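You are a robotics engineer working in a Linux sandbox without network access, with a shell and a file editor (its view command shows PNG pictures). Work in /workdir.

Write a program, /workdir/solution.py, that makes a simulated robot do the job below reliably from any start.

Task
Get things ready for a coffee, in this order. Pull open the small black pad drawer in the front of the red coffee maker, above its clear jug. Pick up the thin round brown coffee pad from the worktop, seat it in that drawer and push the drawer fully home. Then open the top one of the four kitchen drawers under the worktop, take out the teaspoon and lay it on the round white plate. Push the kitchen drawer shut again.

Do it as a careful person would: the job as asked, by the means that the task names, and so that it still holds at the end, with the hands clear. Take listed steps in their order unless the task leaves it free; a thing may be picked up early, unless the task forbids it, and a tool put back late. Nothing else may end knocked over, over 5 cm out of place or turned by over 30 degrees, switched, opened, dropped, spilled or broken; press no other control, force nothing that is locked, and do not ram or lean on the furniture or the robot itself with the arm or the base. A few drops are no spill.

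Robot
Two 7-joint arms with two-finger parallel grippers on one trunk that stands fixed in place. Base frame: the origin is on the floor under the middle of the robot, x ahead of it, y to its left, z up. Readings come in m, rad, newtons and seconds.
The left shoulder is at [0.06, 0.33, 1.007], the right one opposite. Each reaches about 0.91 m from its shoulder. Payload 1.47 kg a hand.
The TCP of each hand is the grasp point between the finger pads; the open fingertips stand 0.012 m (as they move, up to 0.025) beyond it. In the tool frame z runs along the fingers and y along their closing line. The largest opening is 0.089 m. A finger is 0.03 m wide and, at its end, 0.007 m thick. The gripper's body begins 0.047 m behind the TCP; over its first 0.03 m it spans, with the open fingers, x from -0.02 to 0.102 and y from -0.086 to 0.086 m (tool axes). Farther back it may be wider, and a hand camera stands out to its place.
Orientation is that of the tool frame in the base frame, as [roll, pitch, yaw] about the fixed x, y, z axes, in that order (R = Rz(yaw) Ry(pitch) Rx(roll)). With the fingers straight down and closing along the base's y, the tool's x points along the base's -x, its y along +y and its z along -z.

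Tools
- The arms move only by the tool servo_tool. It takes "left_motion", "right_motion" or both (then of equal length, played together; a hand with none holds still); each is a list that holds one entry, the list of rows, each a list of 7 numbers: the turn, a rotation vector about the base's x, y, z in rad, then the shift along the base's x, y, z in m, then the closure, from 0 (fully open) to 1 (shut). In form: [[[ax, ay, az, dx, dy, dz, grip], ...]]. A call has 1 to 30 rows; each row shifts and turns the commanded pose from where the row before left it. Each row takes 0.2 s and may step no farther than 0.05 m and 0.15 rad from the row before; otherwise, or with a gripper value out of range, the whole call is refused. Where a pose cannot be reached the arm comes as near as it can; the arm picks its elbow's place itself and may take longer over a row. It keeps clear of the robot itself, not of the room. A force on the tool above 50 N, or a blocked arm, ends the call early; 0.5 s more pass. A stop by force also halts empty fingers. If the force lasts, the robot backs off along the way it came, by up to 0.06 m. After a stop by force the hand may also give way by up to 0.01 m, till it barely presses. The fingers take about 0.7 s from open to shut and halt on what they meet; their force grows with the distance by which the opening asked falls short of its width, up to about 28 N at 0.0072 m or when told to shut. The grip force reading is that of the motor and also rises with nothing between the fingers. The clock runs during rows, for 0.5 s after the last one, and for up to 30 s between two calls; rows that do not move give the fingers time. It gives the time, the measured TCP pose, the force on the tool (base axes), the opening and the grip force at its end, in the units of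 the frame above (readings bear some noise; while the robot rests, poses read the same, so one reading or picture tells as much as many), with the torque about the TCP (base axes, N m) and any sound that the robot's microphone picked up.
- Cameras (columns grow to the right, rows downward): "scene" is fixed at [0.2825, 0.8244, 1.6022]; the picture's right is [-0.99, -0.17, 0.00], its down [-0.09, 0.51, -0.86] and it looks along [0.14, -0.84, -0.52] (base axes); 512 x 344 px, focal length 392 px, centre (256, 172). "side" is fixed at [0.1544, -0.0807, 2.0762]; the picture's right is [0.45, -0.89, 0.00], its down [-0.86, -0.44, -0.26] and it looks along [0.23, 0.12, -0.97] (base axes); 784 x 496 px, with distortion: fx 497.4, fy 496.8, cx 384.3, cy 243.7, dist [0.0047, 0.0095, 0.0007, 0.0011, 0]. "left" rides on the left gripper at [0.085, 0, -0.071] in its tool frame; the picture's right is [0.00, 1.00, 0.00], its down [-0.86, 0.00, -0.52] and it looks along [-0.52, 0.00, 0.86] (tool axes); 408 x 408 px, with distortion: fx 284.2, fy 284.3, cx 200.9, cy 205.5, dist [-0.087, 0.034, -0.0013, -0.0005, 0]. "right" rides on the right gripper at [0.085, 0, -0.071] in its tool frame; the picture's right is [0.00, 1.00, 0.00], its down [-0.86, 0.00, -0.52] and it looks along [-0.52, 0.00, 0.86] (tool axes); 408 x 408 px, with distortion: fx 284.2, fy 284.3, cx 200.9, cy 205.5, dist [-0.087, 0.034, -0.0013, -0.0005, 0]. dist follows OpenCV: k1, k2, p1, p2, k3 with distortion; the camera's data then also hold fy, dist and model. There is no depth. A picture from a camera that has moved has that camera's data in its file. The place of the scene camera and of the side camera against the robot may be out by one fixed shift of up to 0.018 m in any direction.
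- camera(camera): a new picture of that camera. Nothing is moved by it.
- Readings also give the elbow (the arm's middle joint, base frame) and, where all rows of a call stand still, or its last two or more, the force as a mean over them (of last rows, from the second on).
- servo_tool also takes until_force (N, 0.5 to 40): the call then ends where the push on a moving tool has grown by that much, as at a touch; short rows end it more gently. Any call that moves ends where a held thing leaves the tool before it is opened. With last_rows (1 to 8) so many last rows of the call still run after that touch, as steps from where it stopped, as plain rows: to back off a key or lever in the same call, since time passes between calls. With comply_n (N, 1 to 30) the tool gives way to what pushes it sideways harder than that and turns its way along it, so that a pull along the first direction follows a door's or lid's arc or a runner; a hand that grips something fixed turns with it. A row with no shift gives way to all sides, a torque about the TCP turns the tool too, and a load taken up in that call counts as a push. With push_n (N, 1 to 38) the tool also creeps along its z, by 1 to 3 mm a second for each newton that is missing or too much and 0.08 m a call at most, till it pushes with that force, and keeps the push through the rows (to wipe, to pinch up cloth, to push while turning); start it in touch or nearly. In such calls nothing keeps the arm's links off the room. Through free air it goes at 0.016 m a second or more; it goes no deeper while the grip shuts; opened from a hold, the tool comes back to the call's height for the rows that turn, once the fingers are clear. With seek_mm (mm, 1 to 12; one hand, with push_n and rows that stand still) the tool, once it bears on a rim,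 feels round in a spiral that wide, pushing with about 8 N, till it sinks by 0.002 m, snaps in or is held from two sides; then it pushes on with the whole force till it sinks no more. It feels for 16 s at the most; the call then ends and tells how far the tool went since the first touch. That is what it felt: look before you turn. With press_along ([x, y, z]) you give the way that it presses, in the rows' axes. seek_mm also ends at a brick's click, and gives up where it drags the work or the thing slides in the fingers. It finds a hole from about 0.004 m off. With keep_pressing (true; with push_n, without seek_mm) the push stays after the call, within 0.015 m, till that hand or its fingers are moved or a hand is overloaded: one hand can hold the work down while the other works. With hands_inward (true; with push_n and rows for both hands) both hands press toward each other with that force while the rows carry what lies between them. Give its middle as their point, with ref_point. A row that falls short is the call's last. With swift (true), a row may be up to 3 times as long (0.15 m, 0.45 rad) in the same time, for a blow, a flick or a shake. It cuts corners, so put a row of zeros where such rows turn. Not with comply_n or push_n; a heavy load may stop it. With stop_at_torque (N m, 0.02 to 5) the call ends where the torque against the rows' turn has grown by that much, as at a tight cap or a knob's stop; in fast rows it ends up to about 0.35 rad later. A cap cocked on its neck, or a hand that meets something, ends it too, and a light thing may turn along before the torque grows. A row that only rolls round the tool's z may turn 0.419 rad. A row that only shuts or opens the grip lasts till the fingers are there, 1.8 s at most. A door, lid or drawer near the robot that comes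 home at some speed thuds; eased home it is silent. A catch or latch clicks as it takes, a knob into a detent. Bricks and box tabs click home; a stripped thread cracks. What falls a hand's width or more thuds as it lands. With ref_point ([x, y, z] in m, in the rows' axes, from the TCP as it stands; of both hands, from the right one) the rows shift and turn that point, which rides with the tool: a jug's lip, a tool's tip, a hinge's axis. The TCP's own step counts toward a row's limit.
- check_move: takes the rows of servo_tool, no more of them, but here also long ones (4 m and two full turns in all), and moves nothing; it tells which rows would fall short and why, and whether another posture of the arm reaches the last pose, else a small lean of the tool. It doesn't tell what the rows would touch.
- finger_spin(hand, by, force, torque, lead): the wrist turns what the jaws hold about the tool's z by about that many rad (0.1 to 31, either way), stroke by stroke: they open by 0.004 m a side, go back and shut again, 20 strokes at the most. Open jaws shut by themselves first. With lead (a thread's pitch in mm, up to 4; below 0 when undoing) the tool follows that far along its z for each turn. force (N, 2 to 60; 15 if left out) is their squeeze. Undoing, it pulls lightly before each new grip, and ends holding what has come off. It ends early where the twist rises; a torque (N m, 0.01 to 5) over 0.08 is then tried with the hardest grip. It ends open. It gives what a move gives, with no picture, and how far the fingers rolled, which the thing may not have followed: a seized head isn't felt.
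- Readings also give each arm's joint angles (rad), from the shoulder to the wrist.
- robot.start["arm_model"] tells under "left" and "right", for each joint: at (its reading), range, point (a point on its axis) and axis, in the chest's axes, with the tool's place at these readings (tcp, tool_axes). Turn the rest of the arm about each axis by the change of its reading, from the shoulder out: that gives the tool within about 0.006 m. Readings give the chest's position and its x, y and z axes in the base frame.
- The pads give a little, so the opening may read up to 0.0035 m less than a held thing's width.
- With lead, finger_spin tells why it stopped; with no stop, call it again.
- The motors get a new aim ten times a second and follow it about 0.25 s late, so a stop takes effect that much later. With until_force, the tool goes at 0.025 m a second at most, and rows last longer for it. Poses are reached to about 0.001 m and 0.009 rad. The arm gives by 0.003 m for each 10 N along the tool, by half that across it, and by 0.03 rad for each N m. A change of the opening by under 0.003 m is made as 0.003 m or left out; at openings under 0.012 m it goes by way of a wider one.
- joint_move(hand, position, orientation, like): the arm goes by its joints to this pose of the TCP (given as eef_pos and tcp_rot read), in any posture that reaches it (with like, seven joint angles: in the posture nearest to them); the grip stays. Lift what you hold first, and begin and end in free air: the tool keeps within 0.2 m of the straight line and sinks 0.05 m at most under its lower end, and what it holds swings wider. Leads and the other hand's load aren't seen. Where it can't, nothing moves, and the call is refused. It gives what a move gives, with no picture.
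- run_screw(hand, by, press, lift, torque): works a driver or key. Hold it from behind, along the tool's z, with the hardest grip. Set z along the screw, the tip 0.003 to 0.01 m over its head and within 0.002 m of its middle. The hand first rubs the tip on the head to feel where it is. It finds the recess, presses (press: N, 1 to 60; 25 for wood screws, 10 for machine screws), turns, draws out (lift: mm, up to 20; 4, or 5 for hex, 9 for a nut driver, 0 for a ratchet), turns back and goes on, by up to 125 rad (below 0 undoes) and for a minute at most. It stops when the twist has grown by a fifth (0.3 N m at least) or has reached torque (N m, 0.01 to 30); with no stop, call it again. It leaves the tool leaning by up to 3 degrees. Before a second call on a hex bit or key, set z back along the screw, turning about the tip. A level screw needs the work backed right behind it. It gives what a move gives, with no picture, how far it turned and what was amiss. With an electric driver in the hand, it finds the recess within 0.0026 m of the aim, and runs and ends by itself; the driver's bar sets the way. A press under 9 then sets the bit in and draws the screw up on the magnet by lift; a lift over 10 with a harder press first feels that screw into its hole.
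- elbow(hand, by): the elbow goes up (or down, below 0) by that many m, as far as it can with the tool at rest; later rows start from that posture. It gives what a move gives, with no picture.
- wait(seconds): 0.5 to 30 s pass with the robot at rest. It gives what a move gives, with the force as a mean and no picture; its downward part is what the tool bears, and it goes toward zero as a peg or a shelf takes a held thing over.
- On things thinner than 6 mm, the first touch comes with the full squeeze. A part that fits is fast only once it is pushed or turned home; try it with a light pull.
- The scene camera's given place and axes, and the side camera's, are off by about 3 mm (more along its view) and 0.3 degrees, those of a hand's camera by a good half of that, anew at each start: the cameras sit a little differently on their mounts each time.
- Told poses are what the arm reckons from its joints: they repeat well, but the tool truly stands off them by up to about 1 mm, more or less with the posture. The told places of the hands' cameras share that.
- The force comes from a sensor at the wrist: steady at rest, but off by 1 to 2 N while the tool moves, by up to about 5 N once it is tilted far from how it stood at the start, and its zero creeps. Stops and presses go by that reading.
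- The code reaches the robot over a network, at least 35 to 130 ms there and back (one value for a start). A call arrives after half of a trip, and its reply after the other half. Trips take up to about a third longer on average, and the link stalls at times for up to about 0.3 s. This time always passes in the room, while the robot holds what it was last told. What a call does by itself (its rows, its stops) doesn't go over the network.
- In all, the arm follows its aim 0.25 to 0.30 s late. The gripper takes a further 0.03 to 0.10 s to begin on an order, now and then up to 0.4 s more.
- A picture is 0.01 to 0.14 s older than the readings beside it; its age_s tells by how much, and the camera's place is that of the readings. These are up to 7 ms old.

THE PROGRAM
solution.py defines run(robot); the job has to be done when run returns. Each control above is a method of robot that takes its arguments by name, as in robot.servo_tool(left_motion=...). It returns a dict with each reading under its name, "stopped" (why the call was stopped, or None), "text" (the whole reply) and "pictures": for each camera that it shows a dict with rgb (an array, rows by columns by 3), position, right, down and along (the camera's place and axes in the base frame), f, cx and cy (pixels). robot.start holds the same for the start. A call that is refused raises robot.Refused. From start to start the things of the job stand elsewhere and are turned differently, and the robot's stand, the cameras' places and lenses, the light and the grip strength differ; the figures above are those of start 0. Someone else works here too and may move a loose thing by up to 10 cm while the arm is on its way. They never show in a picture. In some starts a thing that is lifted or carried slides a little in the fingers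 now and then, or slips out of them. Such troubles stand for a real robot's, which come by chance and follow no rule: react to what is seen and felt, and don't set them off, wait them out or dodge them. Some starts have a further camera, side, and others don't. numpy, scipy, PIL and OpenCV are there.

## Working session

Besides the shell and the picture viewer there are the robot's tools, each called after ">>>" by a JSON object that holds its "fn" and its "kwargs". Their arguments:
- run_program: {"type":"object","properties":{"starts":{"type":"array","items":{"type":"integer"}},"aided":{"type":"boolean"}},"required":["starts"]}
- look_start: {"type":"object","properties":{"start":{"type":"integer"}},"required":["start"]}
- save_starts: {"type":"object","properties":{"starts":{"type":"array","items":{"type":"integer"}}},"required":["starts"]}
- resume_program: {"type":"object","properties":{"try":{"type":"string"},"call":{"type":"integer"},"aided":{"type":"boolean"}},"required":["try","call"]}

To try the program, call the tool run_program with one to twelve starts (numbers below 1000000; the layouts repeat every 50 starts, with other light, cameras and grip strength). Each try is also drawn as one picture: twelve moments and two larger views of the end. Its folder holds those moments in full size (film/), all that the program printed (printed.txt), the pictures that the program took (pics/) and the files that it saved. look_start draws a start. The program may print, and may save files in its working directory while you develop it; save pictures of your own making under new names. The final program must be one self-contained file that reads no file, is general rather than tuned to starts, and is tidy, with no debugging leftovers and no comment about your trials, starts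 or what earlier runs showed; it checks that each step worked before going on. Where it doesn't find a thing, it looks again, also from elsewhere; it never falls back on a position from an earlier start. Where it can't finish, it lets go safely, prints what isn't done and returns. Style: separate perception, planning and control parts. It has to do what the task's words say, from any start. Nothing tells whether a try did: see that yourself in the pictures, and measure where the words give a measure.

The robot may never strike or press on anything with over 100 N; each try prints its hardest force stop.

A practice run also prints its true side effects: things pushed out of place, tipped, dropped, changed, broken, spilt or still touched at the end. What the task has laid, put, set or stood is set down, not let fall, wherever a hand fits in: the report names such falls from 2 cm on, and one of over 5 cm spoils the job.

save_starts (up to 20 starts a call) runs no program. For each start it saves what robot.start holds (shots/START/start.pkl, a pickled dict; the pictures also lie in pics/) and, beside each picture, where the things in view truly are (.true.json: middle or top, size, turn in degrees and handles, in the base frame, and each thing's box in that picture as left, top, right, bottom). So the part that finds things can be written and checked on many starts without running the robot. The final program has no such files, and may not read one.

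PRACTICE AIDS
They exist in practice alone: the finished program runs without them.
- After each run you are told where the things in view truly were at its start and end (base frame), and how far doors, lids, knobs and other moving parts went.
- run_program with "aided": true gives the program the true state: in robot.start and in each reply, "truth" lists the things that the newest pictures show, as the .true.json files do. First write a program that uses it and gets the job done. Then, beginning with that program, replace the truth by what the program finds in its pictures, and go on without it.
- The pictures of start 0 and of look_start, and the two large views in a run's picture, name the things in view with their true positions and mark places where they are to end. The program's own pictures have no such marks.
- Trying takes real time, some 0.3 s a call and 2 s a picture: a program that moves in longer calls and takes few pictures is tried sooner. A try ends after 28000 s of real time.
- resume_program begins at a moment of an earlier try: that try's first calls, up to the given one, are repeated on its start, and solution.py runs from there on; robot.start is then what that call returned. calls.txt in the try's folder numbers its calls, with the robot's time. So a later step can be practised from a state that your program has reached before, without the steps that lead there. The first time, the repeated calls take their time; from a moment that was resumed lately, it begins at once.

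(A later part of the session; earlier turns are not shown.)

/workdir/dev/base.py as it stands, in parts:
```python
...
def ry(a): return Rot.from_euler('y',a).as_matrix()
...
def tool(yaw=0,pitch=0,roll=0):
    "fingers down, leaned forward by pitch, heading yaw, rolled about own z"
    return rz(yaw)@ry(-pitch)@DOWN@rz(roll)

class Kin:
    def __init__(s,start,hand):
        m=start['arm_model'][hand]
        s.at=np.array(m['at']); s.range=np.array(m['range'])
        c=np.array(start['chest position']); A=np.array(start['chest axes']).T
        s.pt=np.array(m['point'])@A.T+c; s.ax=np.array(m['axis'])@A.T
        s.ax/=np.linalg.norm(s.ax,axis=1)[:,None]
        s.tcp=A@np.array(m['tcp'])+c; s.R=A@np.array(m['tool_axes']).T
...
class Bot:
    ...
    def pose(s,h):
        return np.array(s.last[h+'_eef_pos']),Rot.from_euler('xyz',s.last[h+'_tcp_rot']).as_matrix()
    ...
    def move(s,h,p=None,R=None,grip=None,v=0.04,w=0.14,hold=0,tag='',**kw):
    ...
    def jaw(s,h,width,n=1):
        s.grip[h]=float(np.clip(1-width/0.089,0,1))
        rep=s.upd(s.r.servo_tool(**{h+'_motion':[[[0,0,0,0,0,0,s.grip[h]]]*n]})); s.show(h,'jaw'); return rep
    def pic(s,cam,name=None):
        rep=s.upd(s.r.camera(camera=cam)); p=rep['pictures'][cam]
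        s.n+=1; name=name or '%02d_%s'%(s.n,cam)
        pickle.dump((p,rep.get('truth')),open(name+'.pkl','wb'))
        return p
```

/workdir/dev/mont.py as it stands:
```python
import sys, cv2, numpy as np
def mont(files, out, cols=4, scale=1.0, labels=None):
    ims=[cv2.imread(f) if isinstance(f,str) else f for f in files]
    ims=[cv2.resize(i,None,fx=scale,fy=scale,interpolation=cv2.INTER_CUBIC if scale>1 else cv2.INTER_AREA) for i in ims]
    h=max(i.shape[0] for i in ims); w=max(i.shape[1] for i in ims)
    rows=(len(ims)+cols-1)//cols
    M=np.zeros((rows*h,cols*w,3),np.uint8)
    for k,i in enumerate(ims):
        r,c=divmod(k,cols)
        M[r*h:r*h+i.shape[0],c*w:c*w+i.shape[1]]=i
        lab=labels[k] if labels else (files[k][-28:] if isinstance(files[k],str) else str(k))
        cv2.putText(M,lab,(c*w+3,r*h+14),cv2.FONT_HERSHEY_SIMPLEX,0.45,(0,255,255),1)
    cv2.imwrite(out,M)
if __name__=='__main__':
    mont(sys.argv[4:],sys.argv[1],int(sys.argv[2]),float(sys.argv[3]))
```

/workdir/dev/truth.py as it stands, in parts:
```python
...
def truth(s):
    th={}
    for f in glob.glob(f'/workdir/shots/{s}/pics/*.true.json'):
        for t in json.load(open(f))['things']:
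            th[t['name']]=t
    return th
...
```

View /workdir/view/m1.png

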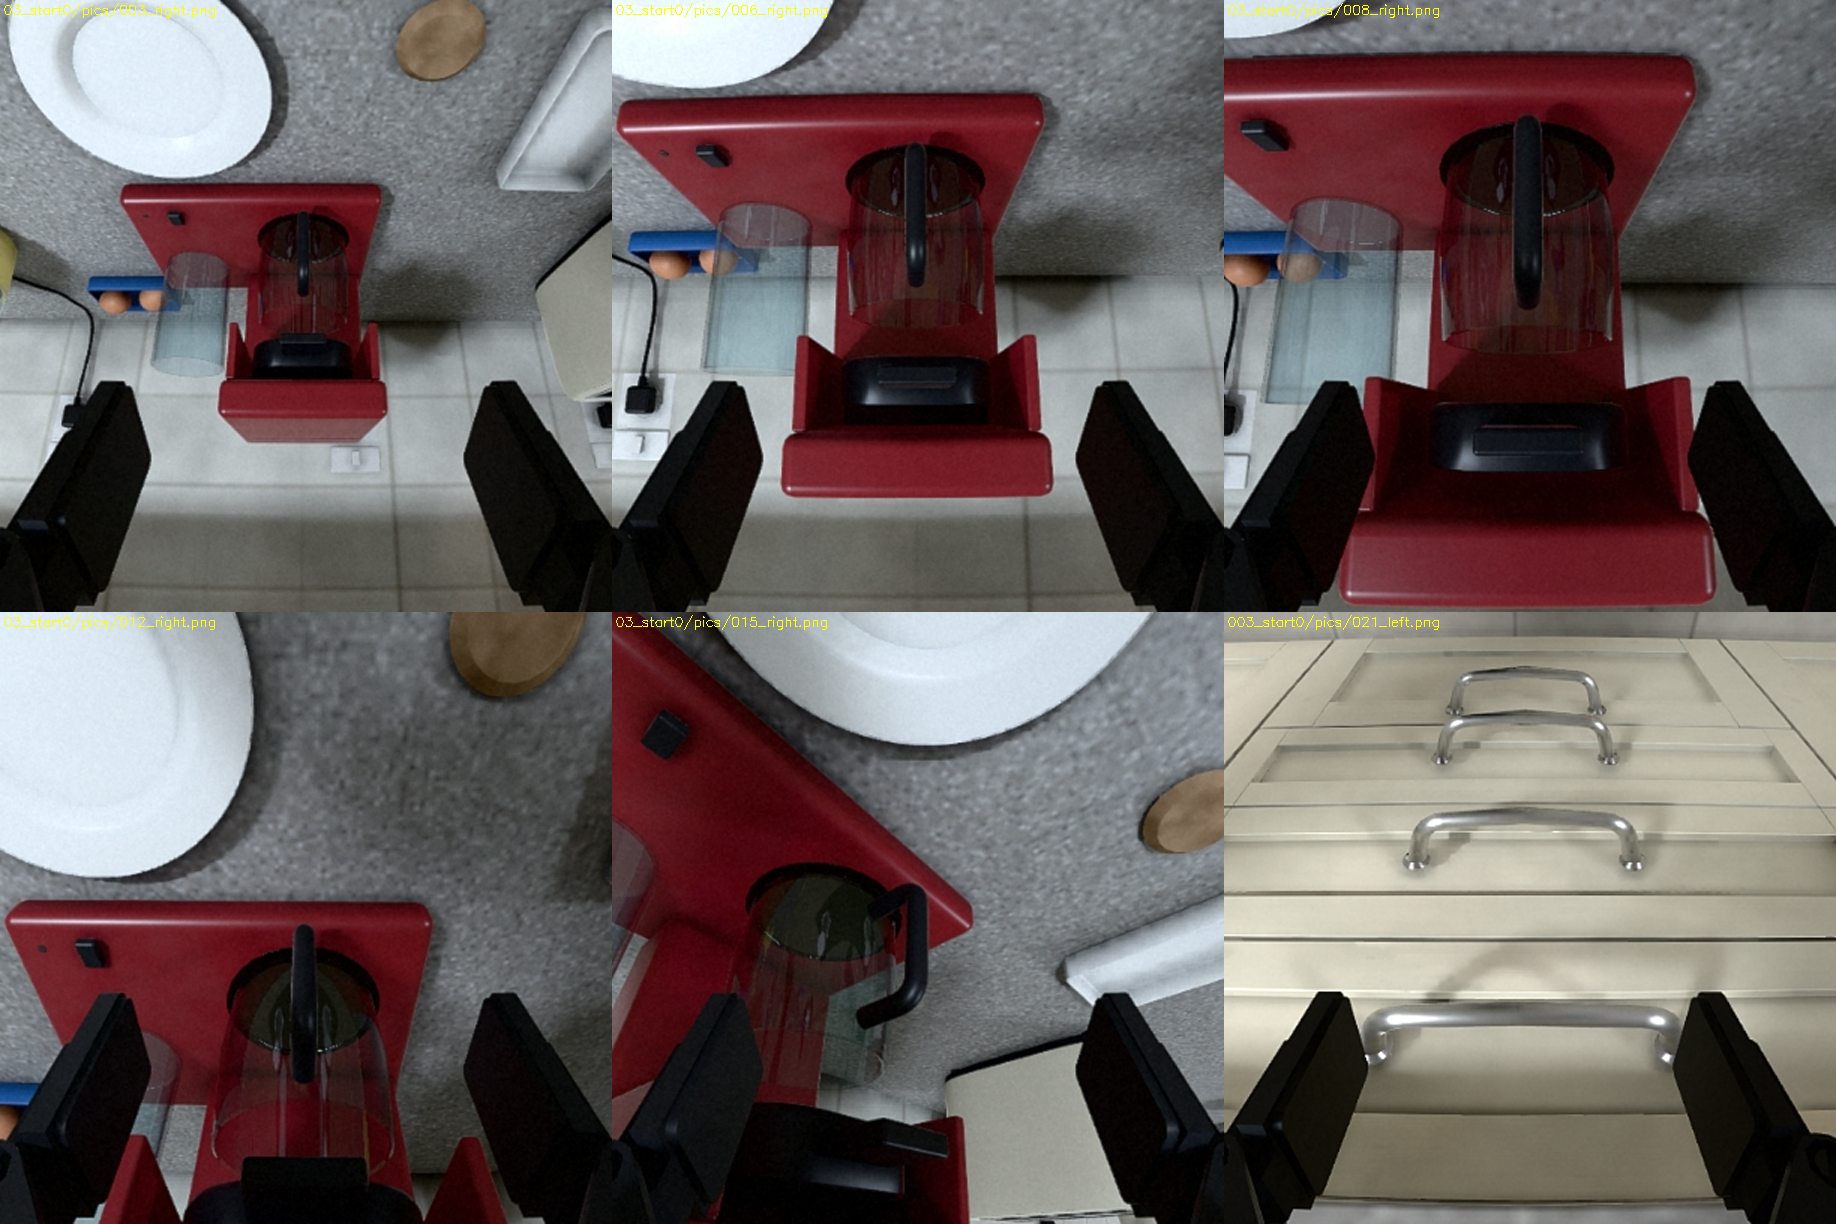

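```bash
cd /workdir && cat > dev/cam.py <<'EOF'
import json, numpy as np, cv2
def load(path):
    p=json.load(open(path.replace('.png','.json'))); p['rgb']=cv2.imread(path)[:,:,::-1].copy(); return p
def K(p): return np.array([[p['f'],0,p['cx']],[0,p.get('fy',p['f']),p['cy']],[0,0,1.]])
def D(p): return np.array(p.get('dist',[0]*5),float)
def A(p): return np.array([p['right'],p['down'],p['along']],float)
def ray(p,uv):
    n=cv2.undistortPoints(np.array(uv,float).reshape(-1,1,2),K(p),D(p)).reshape(-1,2)
    d=np.c_[n,np.ones(len(n))]@A(p); d/=np.linalg.norm(d,axis=1)[:,None]
    return d if np.ndim(uv)>1 else d[0]
def proj(p,X):
    X=np.array(X,float); c=(X.reshape(-1,3)-p['position'])@A(p).T
    x,y=c[:,0]/c[:,2],c[:,1]/c[:,2]; k1,k2,p1,p2,k3=D(p); r=x*x+y*y; g=1+k1*r+k2*r*r+k3*r**3
    u=x*g+2*p1*x*y+p2*(r+2*x*x); v=y*g+p1*(r+2*y*y)+2*p2*x*y
    return np.c_[u*p['f']+p['cx'],v*p.get('fy',p['f'])+p['cy']].reshape(X.shape[:-1]+(2,))
def tri(obs):
    M=np.zeros((3,3)); b=np.zeros(3)
    for p,uv in obs:
        d=ray(p,uv); P=np.eye(3)-np.outer(d,d); M+=P; b+=P@np.array(p['position'])
    X=np.linalg.solve(M,b)
    return np.round(X,4),[np.round(np.linalg.norm(proj(p,X)-uv),1) for p,uv in obs]
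def onplane(p,uv,ax,val):
    d=ray(p,uv); o=np.array(p['position']); return o+d*((val-o[ax])/d[...,ax])[...,None]
def ortho(p,o,u,v,nu,nv,res):
    g=np.array(o)+np.arange(nu)[None,:,None]*res*np.array(u)+np.arange(nv)[:,None,None]*res*np.array(v)
    m=proj(p,g).astype(np.float32)
    return cv2.remap(p['rgb'],m[...,0],m[...,1],cv2.INTER_CUBIC)
EOF
cat > /tmp/t.py <<'EOF'
import sys; sys.path.insert(0,'/workdir/dev')
from cam import *
P='/workdir/runs/003_start0/pics/'
ims=[load(P+n+'.png') for n in ['003_right','006_right','008_right','012_right','015_right','021_left']]
def o(x,y):
    k=int(y//612)*3+int(x//612); return ims[k],np.array([(x%612+.5)/1.5-.5,(y%612+.5)/1.5-.5])
def T(name,*pts): print(name,*tri([o(*p) for p in pts]))
T('tab front top +y',(326,343),(953,388),(1581,454),(366,1158),(948,1157))
T('tab front top -y',(280,343),(878,388),(1474,454),(243,1158))
T('tab front bot +y',(326,336),(953,369),(1581,427),(948,1135))
T('cheek bottom front +y outer',(378,323),(1036,335),(1690,378),(481,1138),(962,1119))
T('cheek bottom front -y outer',(230,323),(798,336),(1366,378),(130,1137))
T('lid top front +y',(387,414),(1053,493),(1716,600))
T('lid top front -y',(219,414),(782,493),(1340,600))
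T('lid bottom front +y',(385,380),(1049,433),(1711,514))
T('base front top +y',(381,197),(1042,122),(1696,90),(432,925),(972,922))
T('base front top -y',(121,197),(617,130),(6,922))
T('base front bottom +y',(379,184),(1038,94),(1690,57),(428,903))
T('jug handle top',(304,293),(915,285),(1527,308),(303,1082))
T('switch',(177,218),(713,156),(1265,135),(90,953),(665,734))
for pt in [(248,441),(368,441)]: print('lid back',onplane(*o(*pt),2,1.155))
for pt in [(1520,1014),(1520,1003),(1520,1025),(1380,1020),(1665,1020)]: print('handle',onplane(*o(*pt),2,.796))
for pt in [(1376,1056),(1667,1056)]: print('handle foot',onplane(*o(*pt),2,.796))
for pt in [(1416,861),(1632,861),(1520,816)]: print('handle2',onplane(*o(*pt),2,.796-.143))
for pt in [(1520,938),(1520,995),(1520,1112),(1520,1200),(1520,805)]: print('front lines',onplane(*o(*pt),0,.505))
p=load(P+'000_left.png'); print(onplane(p,(200,203),2,.88),onplane(p,(200,212),2,.91))
print('robot table',onplane(p,(100,18),2,.74),onplane(p,(376,18),2,.74))
EOF
python3 /tmp/t.py; P=runs/003_start0/pics; python3 dev/mont.py view/m1.png 2 1.5 $P/019_left.png $P/022_scene.png $P/009_scene.png runs/003_start0/film/05_12s.png
```

```text
tab front top +y [ 0.6872 -0.03    1.0998] [np.float64(1.9), np.float64(4.2), np.float64(1.6), np.float64(13.4), np.float64(3.5)]
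tab front top -y [ 0.6802 -0.0672  1.1009] [np.float64(2.6), np.float64(3.1), np.float64(5.0), np.float64(8.3)]
tab front bot +y [ 0.6911 -0.029   1.092 ] [np.float64(1.5), np.float64(1.6), np.float64(4.0), np.float64(1.8)]
cheek bottom front +y outer [0.7175 0.0227 1.071 ] [np.float64(0.6), np.float64(0.6), np.float64(1.2), np.float64(0.5), np.float64(0.6)]
cheek bottom front -y outer [ 0.718  -0.1184  1.0709] [np.float64(0.4), np.float64(0.3), np.float64(1.0), np.float64(0.7)]
lid top front +y [0.7135 0.0249 1.158 ] [np.float64(0.2), np.float64(0.7), np.float64(0.9)]
lid top front -y [ 0.7143 -0.1215  1.1579] [np.float64(0.4), np.float64(0.2), np.float64(0.8)]
lid bottom front +y [0.7165 0.026  1.1267] [np.float64(0.1), np.float64(0.5), np.float64(0.5)]
base front top +y [0.7063 0.0348 0.931 ] [np.float64(0.8), np.float64(1.9), np.float64(0.6), np.float64(2.9), np.float64(2.5)]
base front top -y [ 0.7077 -0.2473  0.9316] [np.float64(2.0), np.float64(1.8), np.float64(1.6)]
base front bottom +y [0.7036 0.0339 0.9134] [np.float64(0.2), np.float64(1.4), np.float64(1.4), np.float64(2.3)]
jug handle top [ 0.7265 -0.0485  1.0367] [np.float64(1.6), np.float64(0.7), np.float64(0.9), np.float64(1.7)]
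switch [ 0.7256 -0.1892  0.9427] [np.float64(1.1), np.float64(0.8), np.float64(1.1), np.float64(0.9), np.float64(2.1)]
lid back [ 0.933255   -0.12116467  1.155     ]
lid back [0.93008414 0.04018461 1.155     ]
handle [0.47700056 0.14043488 0.796     ]
handle [0.46663385 0.14057163 0.796     ]
handle [0.4883623  0.14028486 0.796     ]
handle [0.48419203 0.07500194 0.796     ]
handle [0.48398632 0.2077751  0.796     ]
handle foot [0.52938614 0.06013678 0.796     ]
handle foot [0.5289202 0.220644  0.796    ]
handle2 [0.51723719 0.06186069 0.653     ]
handle2 [0.51735622 0.22082205 0.653     ]
handle2 [0.47718108 0.13897482 0.653     ]
front lines [0.505      0.13943094 0.73261881]
front lines [0.505      0.13981412 0.77073957]
front lines [0.505      0.14040997 0.83113895]
front lines [0.505      0.14075256 0.86612544]
front lines [0.505      0.13809054 0.60216447]
[0.47567895 0.14035612 0.88      ] [0.47683819 0.14042467 0.91      ]
robot table [ 0.16651384 -0.04189844  0.74      ] [0.16328207 0.46490471 0.74      ]
```

View /workdir/view/m1.png

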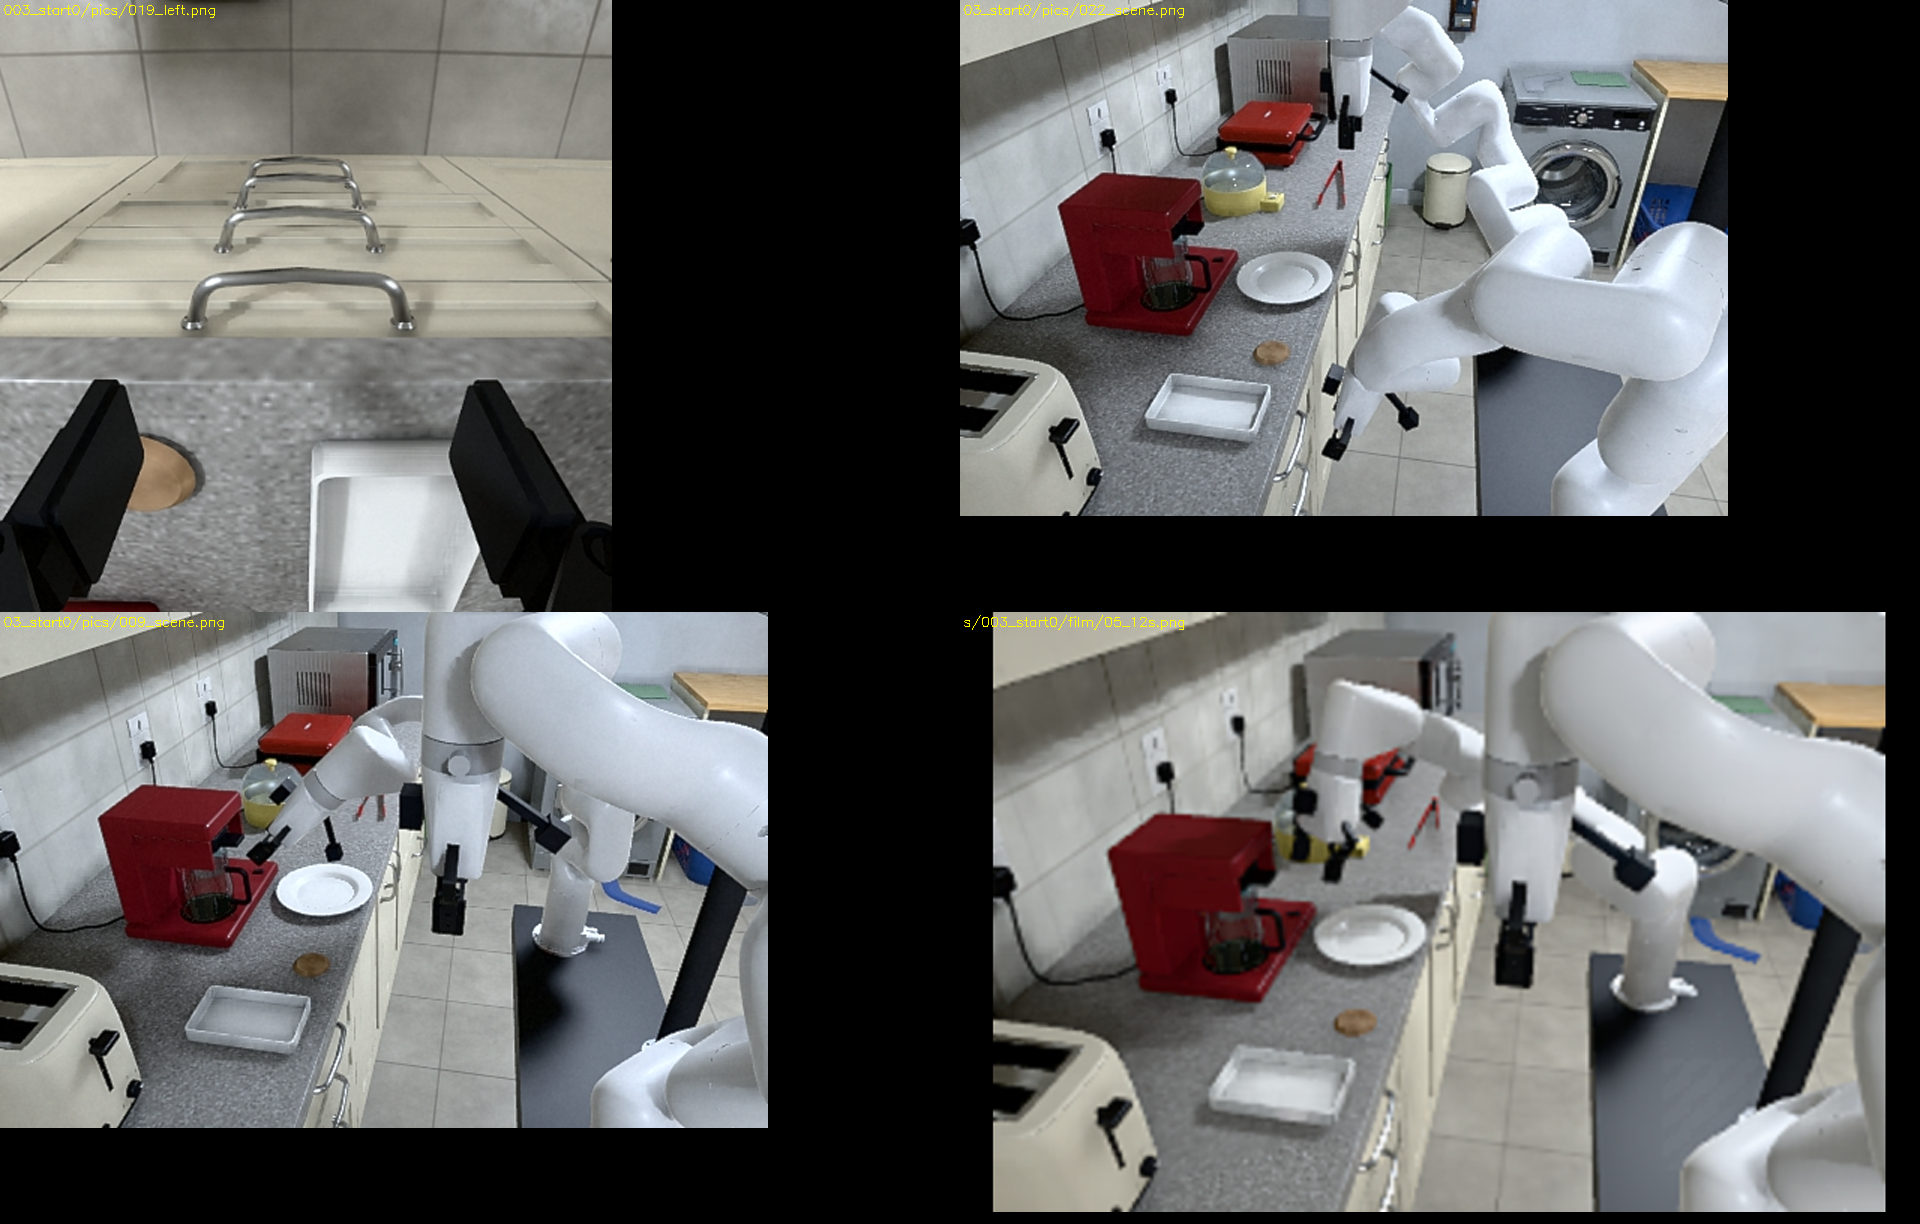

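```bash
cd /workdir && cat > dev/e2.py <<'EOF'
def run(robot):
    b=Bot(robot)
    H=np.array(b.truth['coffee maker pad drawer']['handles'][0]); K=np.array(b.truth['top cooker side unit drawer']['handles'][0])
    d=np.radians
    b.move('left',[0.3,0.45,1.25])
    R=tool(0,d(60))
    b.move('right',H+[-0.08,0,0.03],R,grip=0.25)
    b.move('right',H+[-0.012,0,0.004],R,v=0.015)
    b.pic('right')
    b.jaw('right',0)
    b.pic('right')
    rep=b.move('right',b.pose('right')[0]+[-0.125,0,0],R,v=0.005,until_force=20); print(rep['text'])
    b.pic('right'); print(b.truth['coffee maker pad drawer'])
    b.jaw('right',0.07)
    b.move('right',b.pose('right')[0]+[-0.04,0,0.03],R,grip=0)
    B=H+[0.073-0.115,0,-0.012]
    b.move('right',B+[-0.03,0,0.1],tool(0,d(20))); b.pic('right')
    b.move('right',B+[-0.0,0,0.06],tool(d(20),d(20))); b.pic('right');b.pic('scene')
    b.move('right',B+[-0.0,0,0.12],tool(d(20),d(20))); b.pic('right')
    b.move('right',[0.35,-0.05,1.1],tool(0,d(20)))
    R=tool(0,d(65),d(90))
    R=R@ry(d(25))
    print(R)
    b.move('right',[0.35,0.05,0.95],R,grip=0.5)
    b.move('right',K-0.06*R[:,2],R)
    b.move('right',K-0.005*R[:,2],R,v=0.01,until_force=10); b.pic('right'); b.pic('scene')
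    b.jaw('right',0)
    rep=b.move('right',b.pose('right')[0]+[-0.05,0,0],R,v=0.01)
    rep=b.move('right',b.pose('right')[0]+[-0.22,0,0],R,v=0.02); b.pic('scene');b.pic('side')
    b.jaw('right',0.045)
    b.move('right',b.pose('right')[0]-0.04*R[:,2],R)
    b.move('right',b.pose('right')[0]+[0,-0.05,0.15],R)
    b.move('right',[0.35,-0.1,1.05],tool(0,0),grip=0)
    b.move('right',K+[-0.05,0,0.2],tool(0,d(-10))); b.pic('right'); b.pic('scene');b.pic('side')
    for t in b.truth.values(): print(t)
EOF
cat dev/base.py dev/e2.py > solution.py; python3 -c "
exec(open('dev/base.py').read())
d=np.radians
print(tool(0,d(65),d(90))@ry(d(25)))
print(tool(0,d(65),d(-90))@ry(d(-25)))"
```

```text
[[-3.83022222e-01  4.22618262e-01  8.21393805e-01]
 [ 9.06307787e-01  2.22044605e-16  4.22618262e-01]
 [ 1.78606195e-01  9.06307787e-01 -3.83022222e-01]]
[[ 3.83022222e-01 -4.22618262e-01  8.21393805e-01]
 [-9.06307787e-01  2.22044605e-16  4.22618262e-01]
 [-1.78606195e-01 -9.06307787e-01 -3.83022222e-01]]
```

>>> {"fn": "run_program", "kwargs": {"starts": [0], "aided": true}}

```text
start 0: the program ran to its end; ended at 50 s after 36 calls; force stops 0; side effects: none; picture: runs/004_start0/film.png
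truly, at the start (base frame, m): coffee maker pad drawer middle [0.764, -0.05, 1.09], slid to -0.0 (shut 0.0, open 0.115); coffee pad middle [0.543, 0.052, 0.915], turned 78.0 degrees; coffee basket top [0.775, -0.05, 1.083], turned -90.0 degrees; top cooker side unit drawer middle [0.725, 0.143, 0.778], slid to 0.0 (shut 0.0, open 0.475); plate 2h top [0.577, -0.176, 0.915], turned 1.0 degrees
truly, at the end (base frame, m): coffee maker pad drawer middle [0.644, -0.05, 1.09], slid to 0.115 (shut 0.0, open 0.115); coffee pad middle [0.543, 0.052, 0.915], turned 78.0 degrees; coffee basket top [0.656, -0.05, 1.083], turned -90.0 degrees; top cooker side unit drawer middle [0.503, 0.143, 0.778], slid to 0.2218 (shut 0.0, open 0.475); teaspoon middle [0.555, 0.024, 0.767], turned -64.0 degrees; plate 2h top [0.577, -0.176, 0.915], turned 1.0 degrees; plate middle [0.577, -0.176, 0.921], turned 1.0 degrees; coffee pad dish middle [0.6, 0.2, 0.922], turned -90.0 degrees
truly, parts that move: coffee maker pad drawer slides from 0 (shut) to 115 (open) mm: -0 at the start, -0 to 115 on the way, 115 at the end; top cooker side unit drawer slides from 0 (shut) to 475 (open) mm: 0 at the start, 0 to 222.6 on the way, 221.8 at the end; coffee maker switch turns from -10 (shut) to 10 (open) degrees: -10 at the start, -10 to -10 on the way, -10 at the end; coffee maker socket switch turns from -10 (shut) to 10 (open) degrees: 10 at the start, 10 to 10 on the way, 10 at the end; second cooker side unit drawer slides from 0 (shut) to 475 (open) mm: 0 at the start, 0 to 0 on the way, 0 at the end; toaster browning dial turns from 0 (shut) to 250 (open) degrees: 100 at the start, 100 to 100 on the way, 100 at the end; third cooker side unit drawer slides from 0 (shut) to 475 (open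) mm: 0 at the start, 0 to 0 on the way, 0 at the end
'size': [0.104, 0.144, 0.105], 'yaw': -90.0, 'tilt': 0, 'foot_top_z': [0.94, 1.045], 'handles': [[0.686, -0.05, 0.997]]}
{'name': 'coffee maker', 'centre': [0.801, -0.107, 1.035], 'size': [0.285, 0.21, 0.25], 'yaw': -90.0, 'tilt': 0, 'foot_top_z': [0.91, 1.16]}
{'name': 'plate', 'centre': [0.577, -0.176, 0.921], 'size': [0.2, 0.2, 0.022], 'yaw': 1.0, 'tilt': 0, 'foot_top_z': [0.91, 0.932]}
{'name': 'coffee maker switch', 'centre': [0.722, -0.19, 0.943], 'handles': [[0.723, -0.19, 0.947]], 'moves': 'turns', 'axis': [0.0, -1.0, 0.0], 'pivot': [0.722, -0.19, 0.94], 'now': -10.0, 'shut_open': [-10.0, 10.0]}
{'name': 'coffee maker tank', 'centre': [0.832, -0.187, 1.01], 'size': [0.088, 0.086, 0.14], 'yaw': -90.0, 'tilt': 0, 'foot_top_z': [0.94, 1.08]}
{'name': 'coffee pad dish', 'centre': [0.6, 0.2, 0.922], 'size': [0.1, 0.17, 0.025], 'yaw': -90.0, 'tilt': 0, 'foot_top_z': [0.91, 0.935]}
{'name': 'egg', 'centre': [0.944, -0.283, 0.934], 'size': [0.043, 0.043, 0.057], 'yaw': 54.0, 'tilt': 94, 'foot_top_z': [0.904, 0.963]}
{'name': 'coffee maker cord', 'centre': [1.028, 0.019, 0.95], 'corners': [[1.086, 0.041, 0.977], [0.908, -0.049, 0.925], [0.908, -0.049, 0.925], [1.086, 0.041, 0.984]], 'top_z': 1.07}
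{'name': 'coffee maker plug', 'centre': [1.094, 0.04, 1.1], 'size': [0.036, 0.04, 0.043], 'yaw': -90.0, 'tilt': 90, 'foot_top_z': [1.08, 1.12]}
{'name': 'egg dish', 'centre': [0.96, -0.321, 0.922], 'size': [0.085, 0.13, 0.025], 'yaw': 0.0, 'tilt': 0, 'foot_top_z': [0.91, 0.935]}
{'name': 'coffee maker socket switch', 'centre': [1.091, 0.04, 1.163], 'handles': [[1.087, 0.04, 1.163]], 'moves': 'turns', 'axis': [0.0, -1.0, 0.0], 'pivot': [1.094, 0.04, 1.164], 'now': 10.0, 'shut_open': [-10.0, 10.0]}
{'name': 'second cooker side unit drawer', 'centre': [0.725, 0.143, 0.635], 'handles': [[0.478, 0.143, 0.652]], 'moves': 'slides', 'axis': [-1.0, 0.0, 0.0], 'now': 0.0, 'shut_open': [0.0, 0.475]}
{'name': 'toaster browning dial', 'centre': [0.692, 0.37, 0.948], 'handles': [[0.691, 0.37, 0.948]], 'moves': 'turns', 'axis': [1.0, 0.0, 0.0], 'pivot': [0.698, 0.37, 0.948], 'now': 100.0, 'shut_open': [0.0, 250.0]}
{'name': 'third cooker side unit drawer', 'centre': [0.725, 0.143, 0.491], 'handles': [[0.478, 0.143, 0.509]], 'moves': 'slides', 'axis': [-1.0, 0.0, 0.0], 'now': 0.0, 'shut_open': [0.0, 0.475]}
{'name': 'teaspoon', 'centre': [0.555, 0.024, 0.767], 'size': [0.14, 0.029, 0.014], 'yaw': -64.0, 'tilt': 0, 'foot_top_z': [0.759, 0.774], 'handles': [[0.547, 0.041, 0.766]]}
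```

```bash
cd /workdir; R=runs/004_start0; grep -v '^left_\|^right_\|^chest' $R/printed.txt | cut -c1-330 | head -48; python3 dev/mont.py view/m1.png 4 1.2 $(ls $R/pics/*right.png | tail -n +2);  python3 dev/mont.py view/m2.png 2 1.2 $(ls $R/pics/*s*e.png | tail -n +3)
```

```text
 err 0.0008 left t 2.2 p [0.3008, 0.4502, 1.25] r [-3.14, 0.0, 3.14] F [0.1, -0.3, 0.2] w 0.0889 gf 0.2 q [1.084, -0.84, -0.579, 1.59, -0.538, 2.227, -2.819] el [-0.0029, 0.5101, 1.2351] stop None
 err 0.0010 right t 5.7 p [0.6217, -0.0505, 1.1258] r [-3.142, 1.044, 3.14] F [0.7, 0.8, -3.0] w 0.0669 gf 0.2 q [0.428, 0.002, 0.11, 1.962, -1.183, 0.499, -1.714] el [0.1059, -0.303, 1.3] stop None
 err 0.0013 right t 8.1 p [0.6891, -0.0492, 1.0986] r [-3.14, 1.051, 3.14] F [0.7, 0.8, -2.9] w 0.0669 gf 0.2 q [0.396, 0.218, 0.079, 1.77, -1.248, 0.442, -1.691] el [0.1642, -0.282, 1.282] stop None
jaw right t 10.0 p [0.6893, -0.0501, 1.0988] r [-3.14, 1.051, 3.142] F [-3.4, -2.0, -1.3] w 0.0399 gf 28.0 q [0.394, 0.218, 0.079, 1.772, -1.251, 0.44, -1.689] el [0.1642, -0.282, 1.282] stop None
 err 0.0053 right t 15.8 p [0.5695, -0.0512, 1.099] r [3.141, 1.053, 3.142] F [10.2, 1.3, -2.1] w 0.0399 gf 27.7 q [0.457, -0.12, 0.136, 2.147, -1.299, 0.517, -1.546] el [0.0709, -0.3159, 1.304] stop None
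t: 15.8
right joints allow a turn about the tool's z of: [4.538, -1.396]
{'name': 'coffee maker pad drawer', 'centre': [0.645, -0.05, 1.09], 'handles': [[0.583, -0.051, 1.095]], 'moves': 'slides', 'axis': [-1.0, 0.0, 0.0], 'now': 0.115, 'shut_open': [0.0, 0.115]}
jaw right t 17.8 p [0.5695, -0.0511, 1.099] r [3.141, 1.053, 3.142] F [0.7, 0.9, -2.8] w 0.0703 gf 0.1 q [0.456, -0.12, 0.136, 2.147, -1.297, 0.517, -1.548] el [0.0719, -0.316, 1.304] stop None
 err 0.0043 right t 19.7 p [0.5258, -0.0493, 1.1276] r [-3.138, 1.044, -3.138] F [0.5, 0.7, -3.0] w 0.0889 gf 0.1 q [0.503, -0.262, 0.161, 2.215, -1.148, 0.59, -1.658] el [0.0328, -0.3349, 1.3031] stop None
 err 0.0009 right t 21.5 p [0.6293, -0.0494, 1.1829] r [-3.14, 0.342, -3.14] F [0.0, -0.6, -1.1] w 0.0889 gf 0.1 q [0.51, 0.421, 0.019, 0.962, -0.18, 1.463, -2.625] el [0.2059, -0.247, 1.253] stop None
 err 0.0014 right t 22.9 p [0.6604, -0.0502, 1.1443] r [-3.141, 0.351, -2.794] F [0.3, -0.3, -0.4] w 0.0889 gf 0.1 q [0.387, 0.429, 0.093, 1.08, -0.08, 1.285, -3.016] el [0.215, -0.2619, 1.2521] stop None
 err 0.0017 right t 24.9 p [0.6587, -0.0506, 1.204] r [-3.141, 0.351, -2.796] F [0.1, -0.1, -0.8] w 0.0889 gf 0.0 q [0.414, 0.614, 0.093, 0.595, -0.099, 1.585, -3.025] el [0.2521, -0.2401, 1.216] stop None
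 err 0.0028 right t 28.3 p [0.3514, -0.0492, 1.0977] r [-3.14, 0.354, -3.14] F [0.0, 0.1, -0.7] w 0.0889 gf 0.1 q [0.576, -0.457, 0.267, 2.178, -0.155, 1.171, -2.269] el [-0.018, -0.3639, 1.292] stop None
[[-3.83022222e-01  4.22618262e-01  8.21393805e-01]
 [ 9.06307787e-01  2.22044605e-16  4.22618262e-01]
 [ 1.78606195e-01  9.06307787e-01 -3.83022222e-01]]
 err 0.0005 right t 31.5 p [0.35, 0.0505, 0.95] r [1.963, -0.18, 1.976] F [1.3, -0.3, -2.5] w 0.0445 gf 0.1 q [-0.438, -0.789, 1.669, 2.8, 0.415, -0.518, -0.703] el [-0.1089, -0.1928, 1.21] stop None
 err 0.0003 right t 33.2 p [0.4287, 0.1176, 0.8187] r [1.972, -0.18, 1.97] F [1.2, -0.8, -2.5] w 0.0445 gf 0.1 q [-1.105, -1.145, 2.171, 2.375, 0.374, -0.682, -0.464] el [-0.027, -0.061, 1.101] stop None
 err 0.0007 right t 36.2 p [0.4736, 0.1403, 0.7977] r [1.974, -0.18, 1.97] F [1.3, -0.5, -2.4] w 0.0445 gf 0.1 q [-1.26, -1.237, 2.192, 2.189, 0.321, -0.66, -0.436] el [0.013, -0.044, 1.0741] stop None
jaw right t 37.7 p [0.4734, 0.1413, 0.7982] r [1.969, -0.187, 1.967] F [1.2, -0.5, -2.4] w 0.0118 gf 28.6 q [-1.257, -1.241, 2.192, 2.187, 0.332, -0.66, -0.431] el [0.0121, -0.0439, 1.0729] stop None
 err 0.0011 right t 39.6 p [0.4223, 0.1412, 0.798] r [1.967, -0.183, 1.964] F [0.1, 1.5, -2.5] w 0.0118 gf 28.0 q [-1.124, -1.19, 2.251, 2.269, 0.529, -0.641, -0.564] el [-0.0261, -0.056, 1.0848] stop None
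 err 0.0488 right t 42.9 p [0.2511, 0.1411, 0.7982] r [1.97, -0.182, 1.97] F [0.2, 0.9, -2.3] w 0.0118 gf 27.4 q [-1.211, -0.88, 2.899, 2.22, 1.306, -0.984, -1.377] el [-0.0189, -0.084, 1.1541] stop None
jaw right t 44.4 p [0.2519, 0.1408, 0.7983] r [1.974, -0.164, 1.979] F [1.2, -0.4, -2.6] w 0.0452 gf 0.0 q [-1.21, -0.876, 2.896, 2.225, 1.3, -0.977, -1.395] el [-0.0191, -0.084, 1.1551] stop None
 err 0.0105 right t 45.5 p [0.2279, 0.1284, 0.8101] r [1.972, -0.178, 1.972] F [1.1, -0.4, -2.6] w 0.0452 gf 0.0 q [-1.26, -0.815, 3.016, 2.264, 1.342, -1.07, -1.426] el [-0.01, -0.0911, 1.1699] stop None
 err 0.0009 right t 47.0 p [0.228, 0.0776, 0.9596] r [1.974, -0.178, 1.972] F [1.1, -0.2, -2.6] w 0.0452 gf 0.0 q [-0.794, -0.295, 2.576, 2.498, 1.56, -0.967, -1.798] el [-0.009, -0.2189, 1.2741] stop None
 err 0.1448 right t 49.1 p [0.2741, 0.0098, 0.994] r [2.388, 0.056, 2.389] F [0.8, -0.9, -0.6] w 0.0885 gf 0.0 q [-0.403, 0.805, 2.136, 2.538, 1.627, -1.223, -3.06] el [0.254, -0.364, 1.2309] stop None
 err 0.2035 right t 49.9 p [0.2743, 0.0097, 0.9945] r [2.386, 0.056, 2.388] F [1.0, -1.0, -0.7] w 0.0885 gf 0.0 q [-0.403, 0.803, 2.136, 2.536, 1.627, -1.225, -3.058] el [0.2529, -0.3639, 1.231] stop None
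{'name': 'coffee maker pad drawer', 'centre': [0.644, -0.05, 1.09], 'handles': [[0.583, -0.051, 1.095]], 'moves': 'slides', 'axis': [-1.0, 0.0, 0.0], 'now': 0.115, 'shut_open': [0.0, 0.115]}
{'name': 'coffee pad', 'centre': [0.543, 0.052, 0.915], 'size': [0.066, 0.066, 0.011], 'yaw': 78.0, 'tilt': 0, 'foot_top_z': [0.91, 0.921]}
{'name': 'coffee basket', 'top': [0.656, -0.05, 1.083], 'size': [0.084, 0.084], 'yaw': -90.0}
{'name': 'top cooker side unit drawer', 'centre': [0.503, 0.143, 0.778], 'handles': [[0.256, 0.143, 0.796]], 'moves': 'slides', 'axis': [-1.0, 0.0, 0.0], 'now': 0.2218, 'shut_open': [0.0, 0.475]}
{'name': 'plate 2h', 'top': [0.577, -0.176, 0.915], 'size': [0.096, 0.096], 'yaw': 1.0}
{'name': 'coffee jug', 'centre': [0.75, -0.05, 0.992], 'size': [0.104, 0.144, 0.105], 'yaw': -90.0, 'tilt': 0, 'foot_top_z': [0.94, 1.045], 'handles': [[0.686, -0.05, 0.997]]}
{'name': 'coffee maker', 'centre': [0.801, -0.107, 1.035], 'size': [0.285, 0.21, 0.25], 'yaw': -90.0, 'tilt': 0, 'foot_top_z': [0.91, 1.16]}
{'name': 'plate', 'centre': [0.577, -0.176, 0.921], 'size': [0.2, 0.2, 0.022], 'yaw': 1.0, 'tilt': 0, 'foot_top_z': [0.91, 0.932]}
{'name': 'coffee maker switch', 'centre': [0.722, -0.19, 0.943], 'handles': [[0.723, -0.19, 0.947]], 'moves': 'turns', 'axis': [0.0, -1.0, 0.0], 'pivot': [0.722, -0.19, 0.94], 'now': -10.0, 'shut_open': [-10.0, 10.0]}
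{'name': 'coffee maker tank', 'centre': [0.832, -0.187, 1.01], 'size': [0.088, 0.086, 0.14], 'yaw': -90.0, 'tilt': 0, 'foot_top_z': [0.94, 1.08]}
{'name': 'coffee pad dish', 'centre': [0.6, 0.2, 0.922], 'size': [0.1, 0.17, 0.025], 'yaw': -90.0, 'tilt': 0, 'foot_top_z': [0.91, 0.935]}
{'name': 'egg', 'centre': [0.944, -0.283, 0.934], 'size': [0.043, 0.043, 0.057], 'yaw': 54.0, 'tilt': 94, 'foot_top_z': [0.904, 0.963]}
{'name': 'coffee maker cord', 'centre': [1.028, 0.019, 0.95], 'corners': [[1.086, 0.041, 0.977], [0.908, -0.049, 0.925], [0.908, -0.049, 0.925], [1.086, 0.041, 0.984]], 'top_z': 1.07}
{'name': 'coffee maker plug', 'centre': [1.094, 0.04, 1.1], 'size': [0.036, 0.04, 0.043], 'yaw': -90.0, 'tilt': 90, 'foot_top_z': [1.08, 1.12]}
{'name': 'egg dish', 'centre': [0.96, -0.321, 0.922], 'size': [0.085, 0.13, 0.025], 'yaw': 0.0, 'tilt': 0, 'foot_top_z': [0.91, 0.935]}
{'name': 'coffee maker socket switch', 'centre': [1.091, 0.04, 1.163], 'handles': [[1.087, 0.04, 1.163]], 'moves': 'turns', 'axis': [0.0, -1.0, 0.0], 'pivot': [1.094, 0.04, 1.164], 'now': 10.0, 'shut_open': [-10.0, 10.0]}
{'name': 'second cooker side unit drawer', 'centre': [0.725, 0.143, 0.635], 'handles': [[0.478, 0.143, 0.652]], 'moves': 'slides', 'axis': [-1.0, 0.0, 0.0], 'now': 0.0, 'shut_open': [0.0, 0.475]}
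{'name': 'toaster browning dial', 'centre': [0.692, 0.37, 0.948], 'handles': [[0.691, 0.37, 0.948]], 'moves': 'turns', 'axis': [1.0, 0.0, 0.0], 'pivot': [0.698, 0.37, 0.948], 'now': 100.0, 'shut_open': [0.0, 250.0]}
{'name': 'third cooker side unit drawer', 'centre': [0.725, 0.143, 0.491], 'handles': [[0.478, 0.143, 0.509]], 'moves': 'slides', 'axis': [-1.0, 0.0, 0.0], 'now': 0.0, 'shut_open': [0.0, 0.475]}
{'name': 'teaspoon', 'centre': [0.555, 0.024, 0.767], 'size': [0.14, 0.029, 0.014], 'yaw': -64.0, 'tilt': 0, 'foot_top_z': [0.759, 0.774], 'handles': [[0.547, 0.041, 0.766]]}
```

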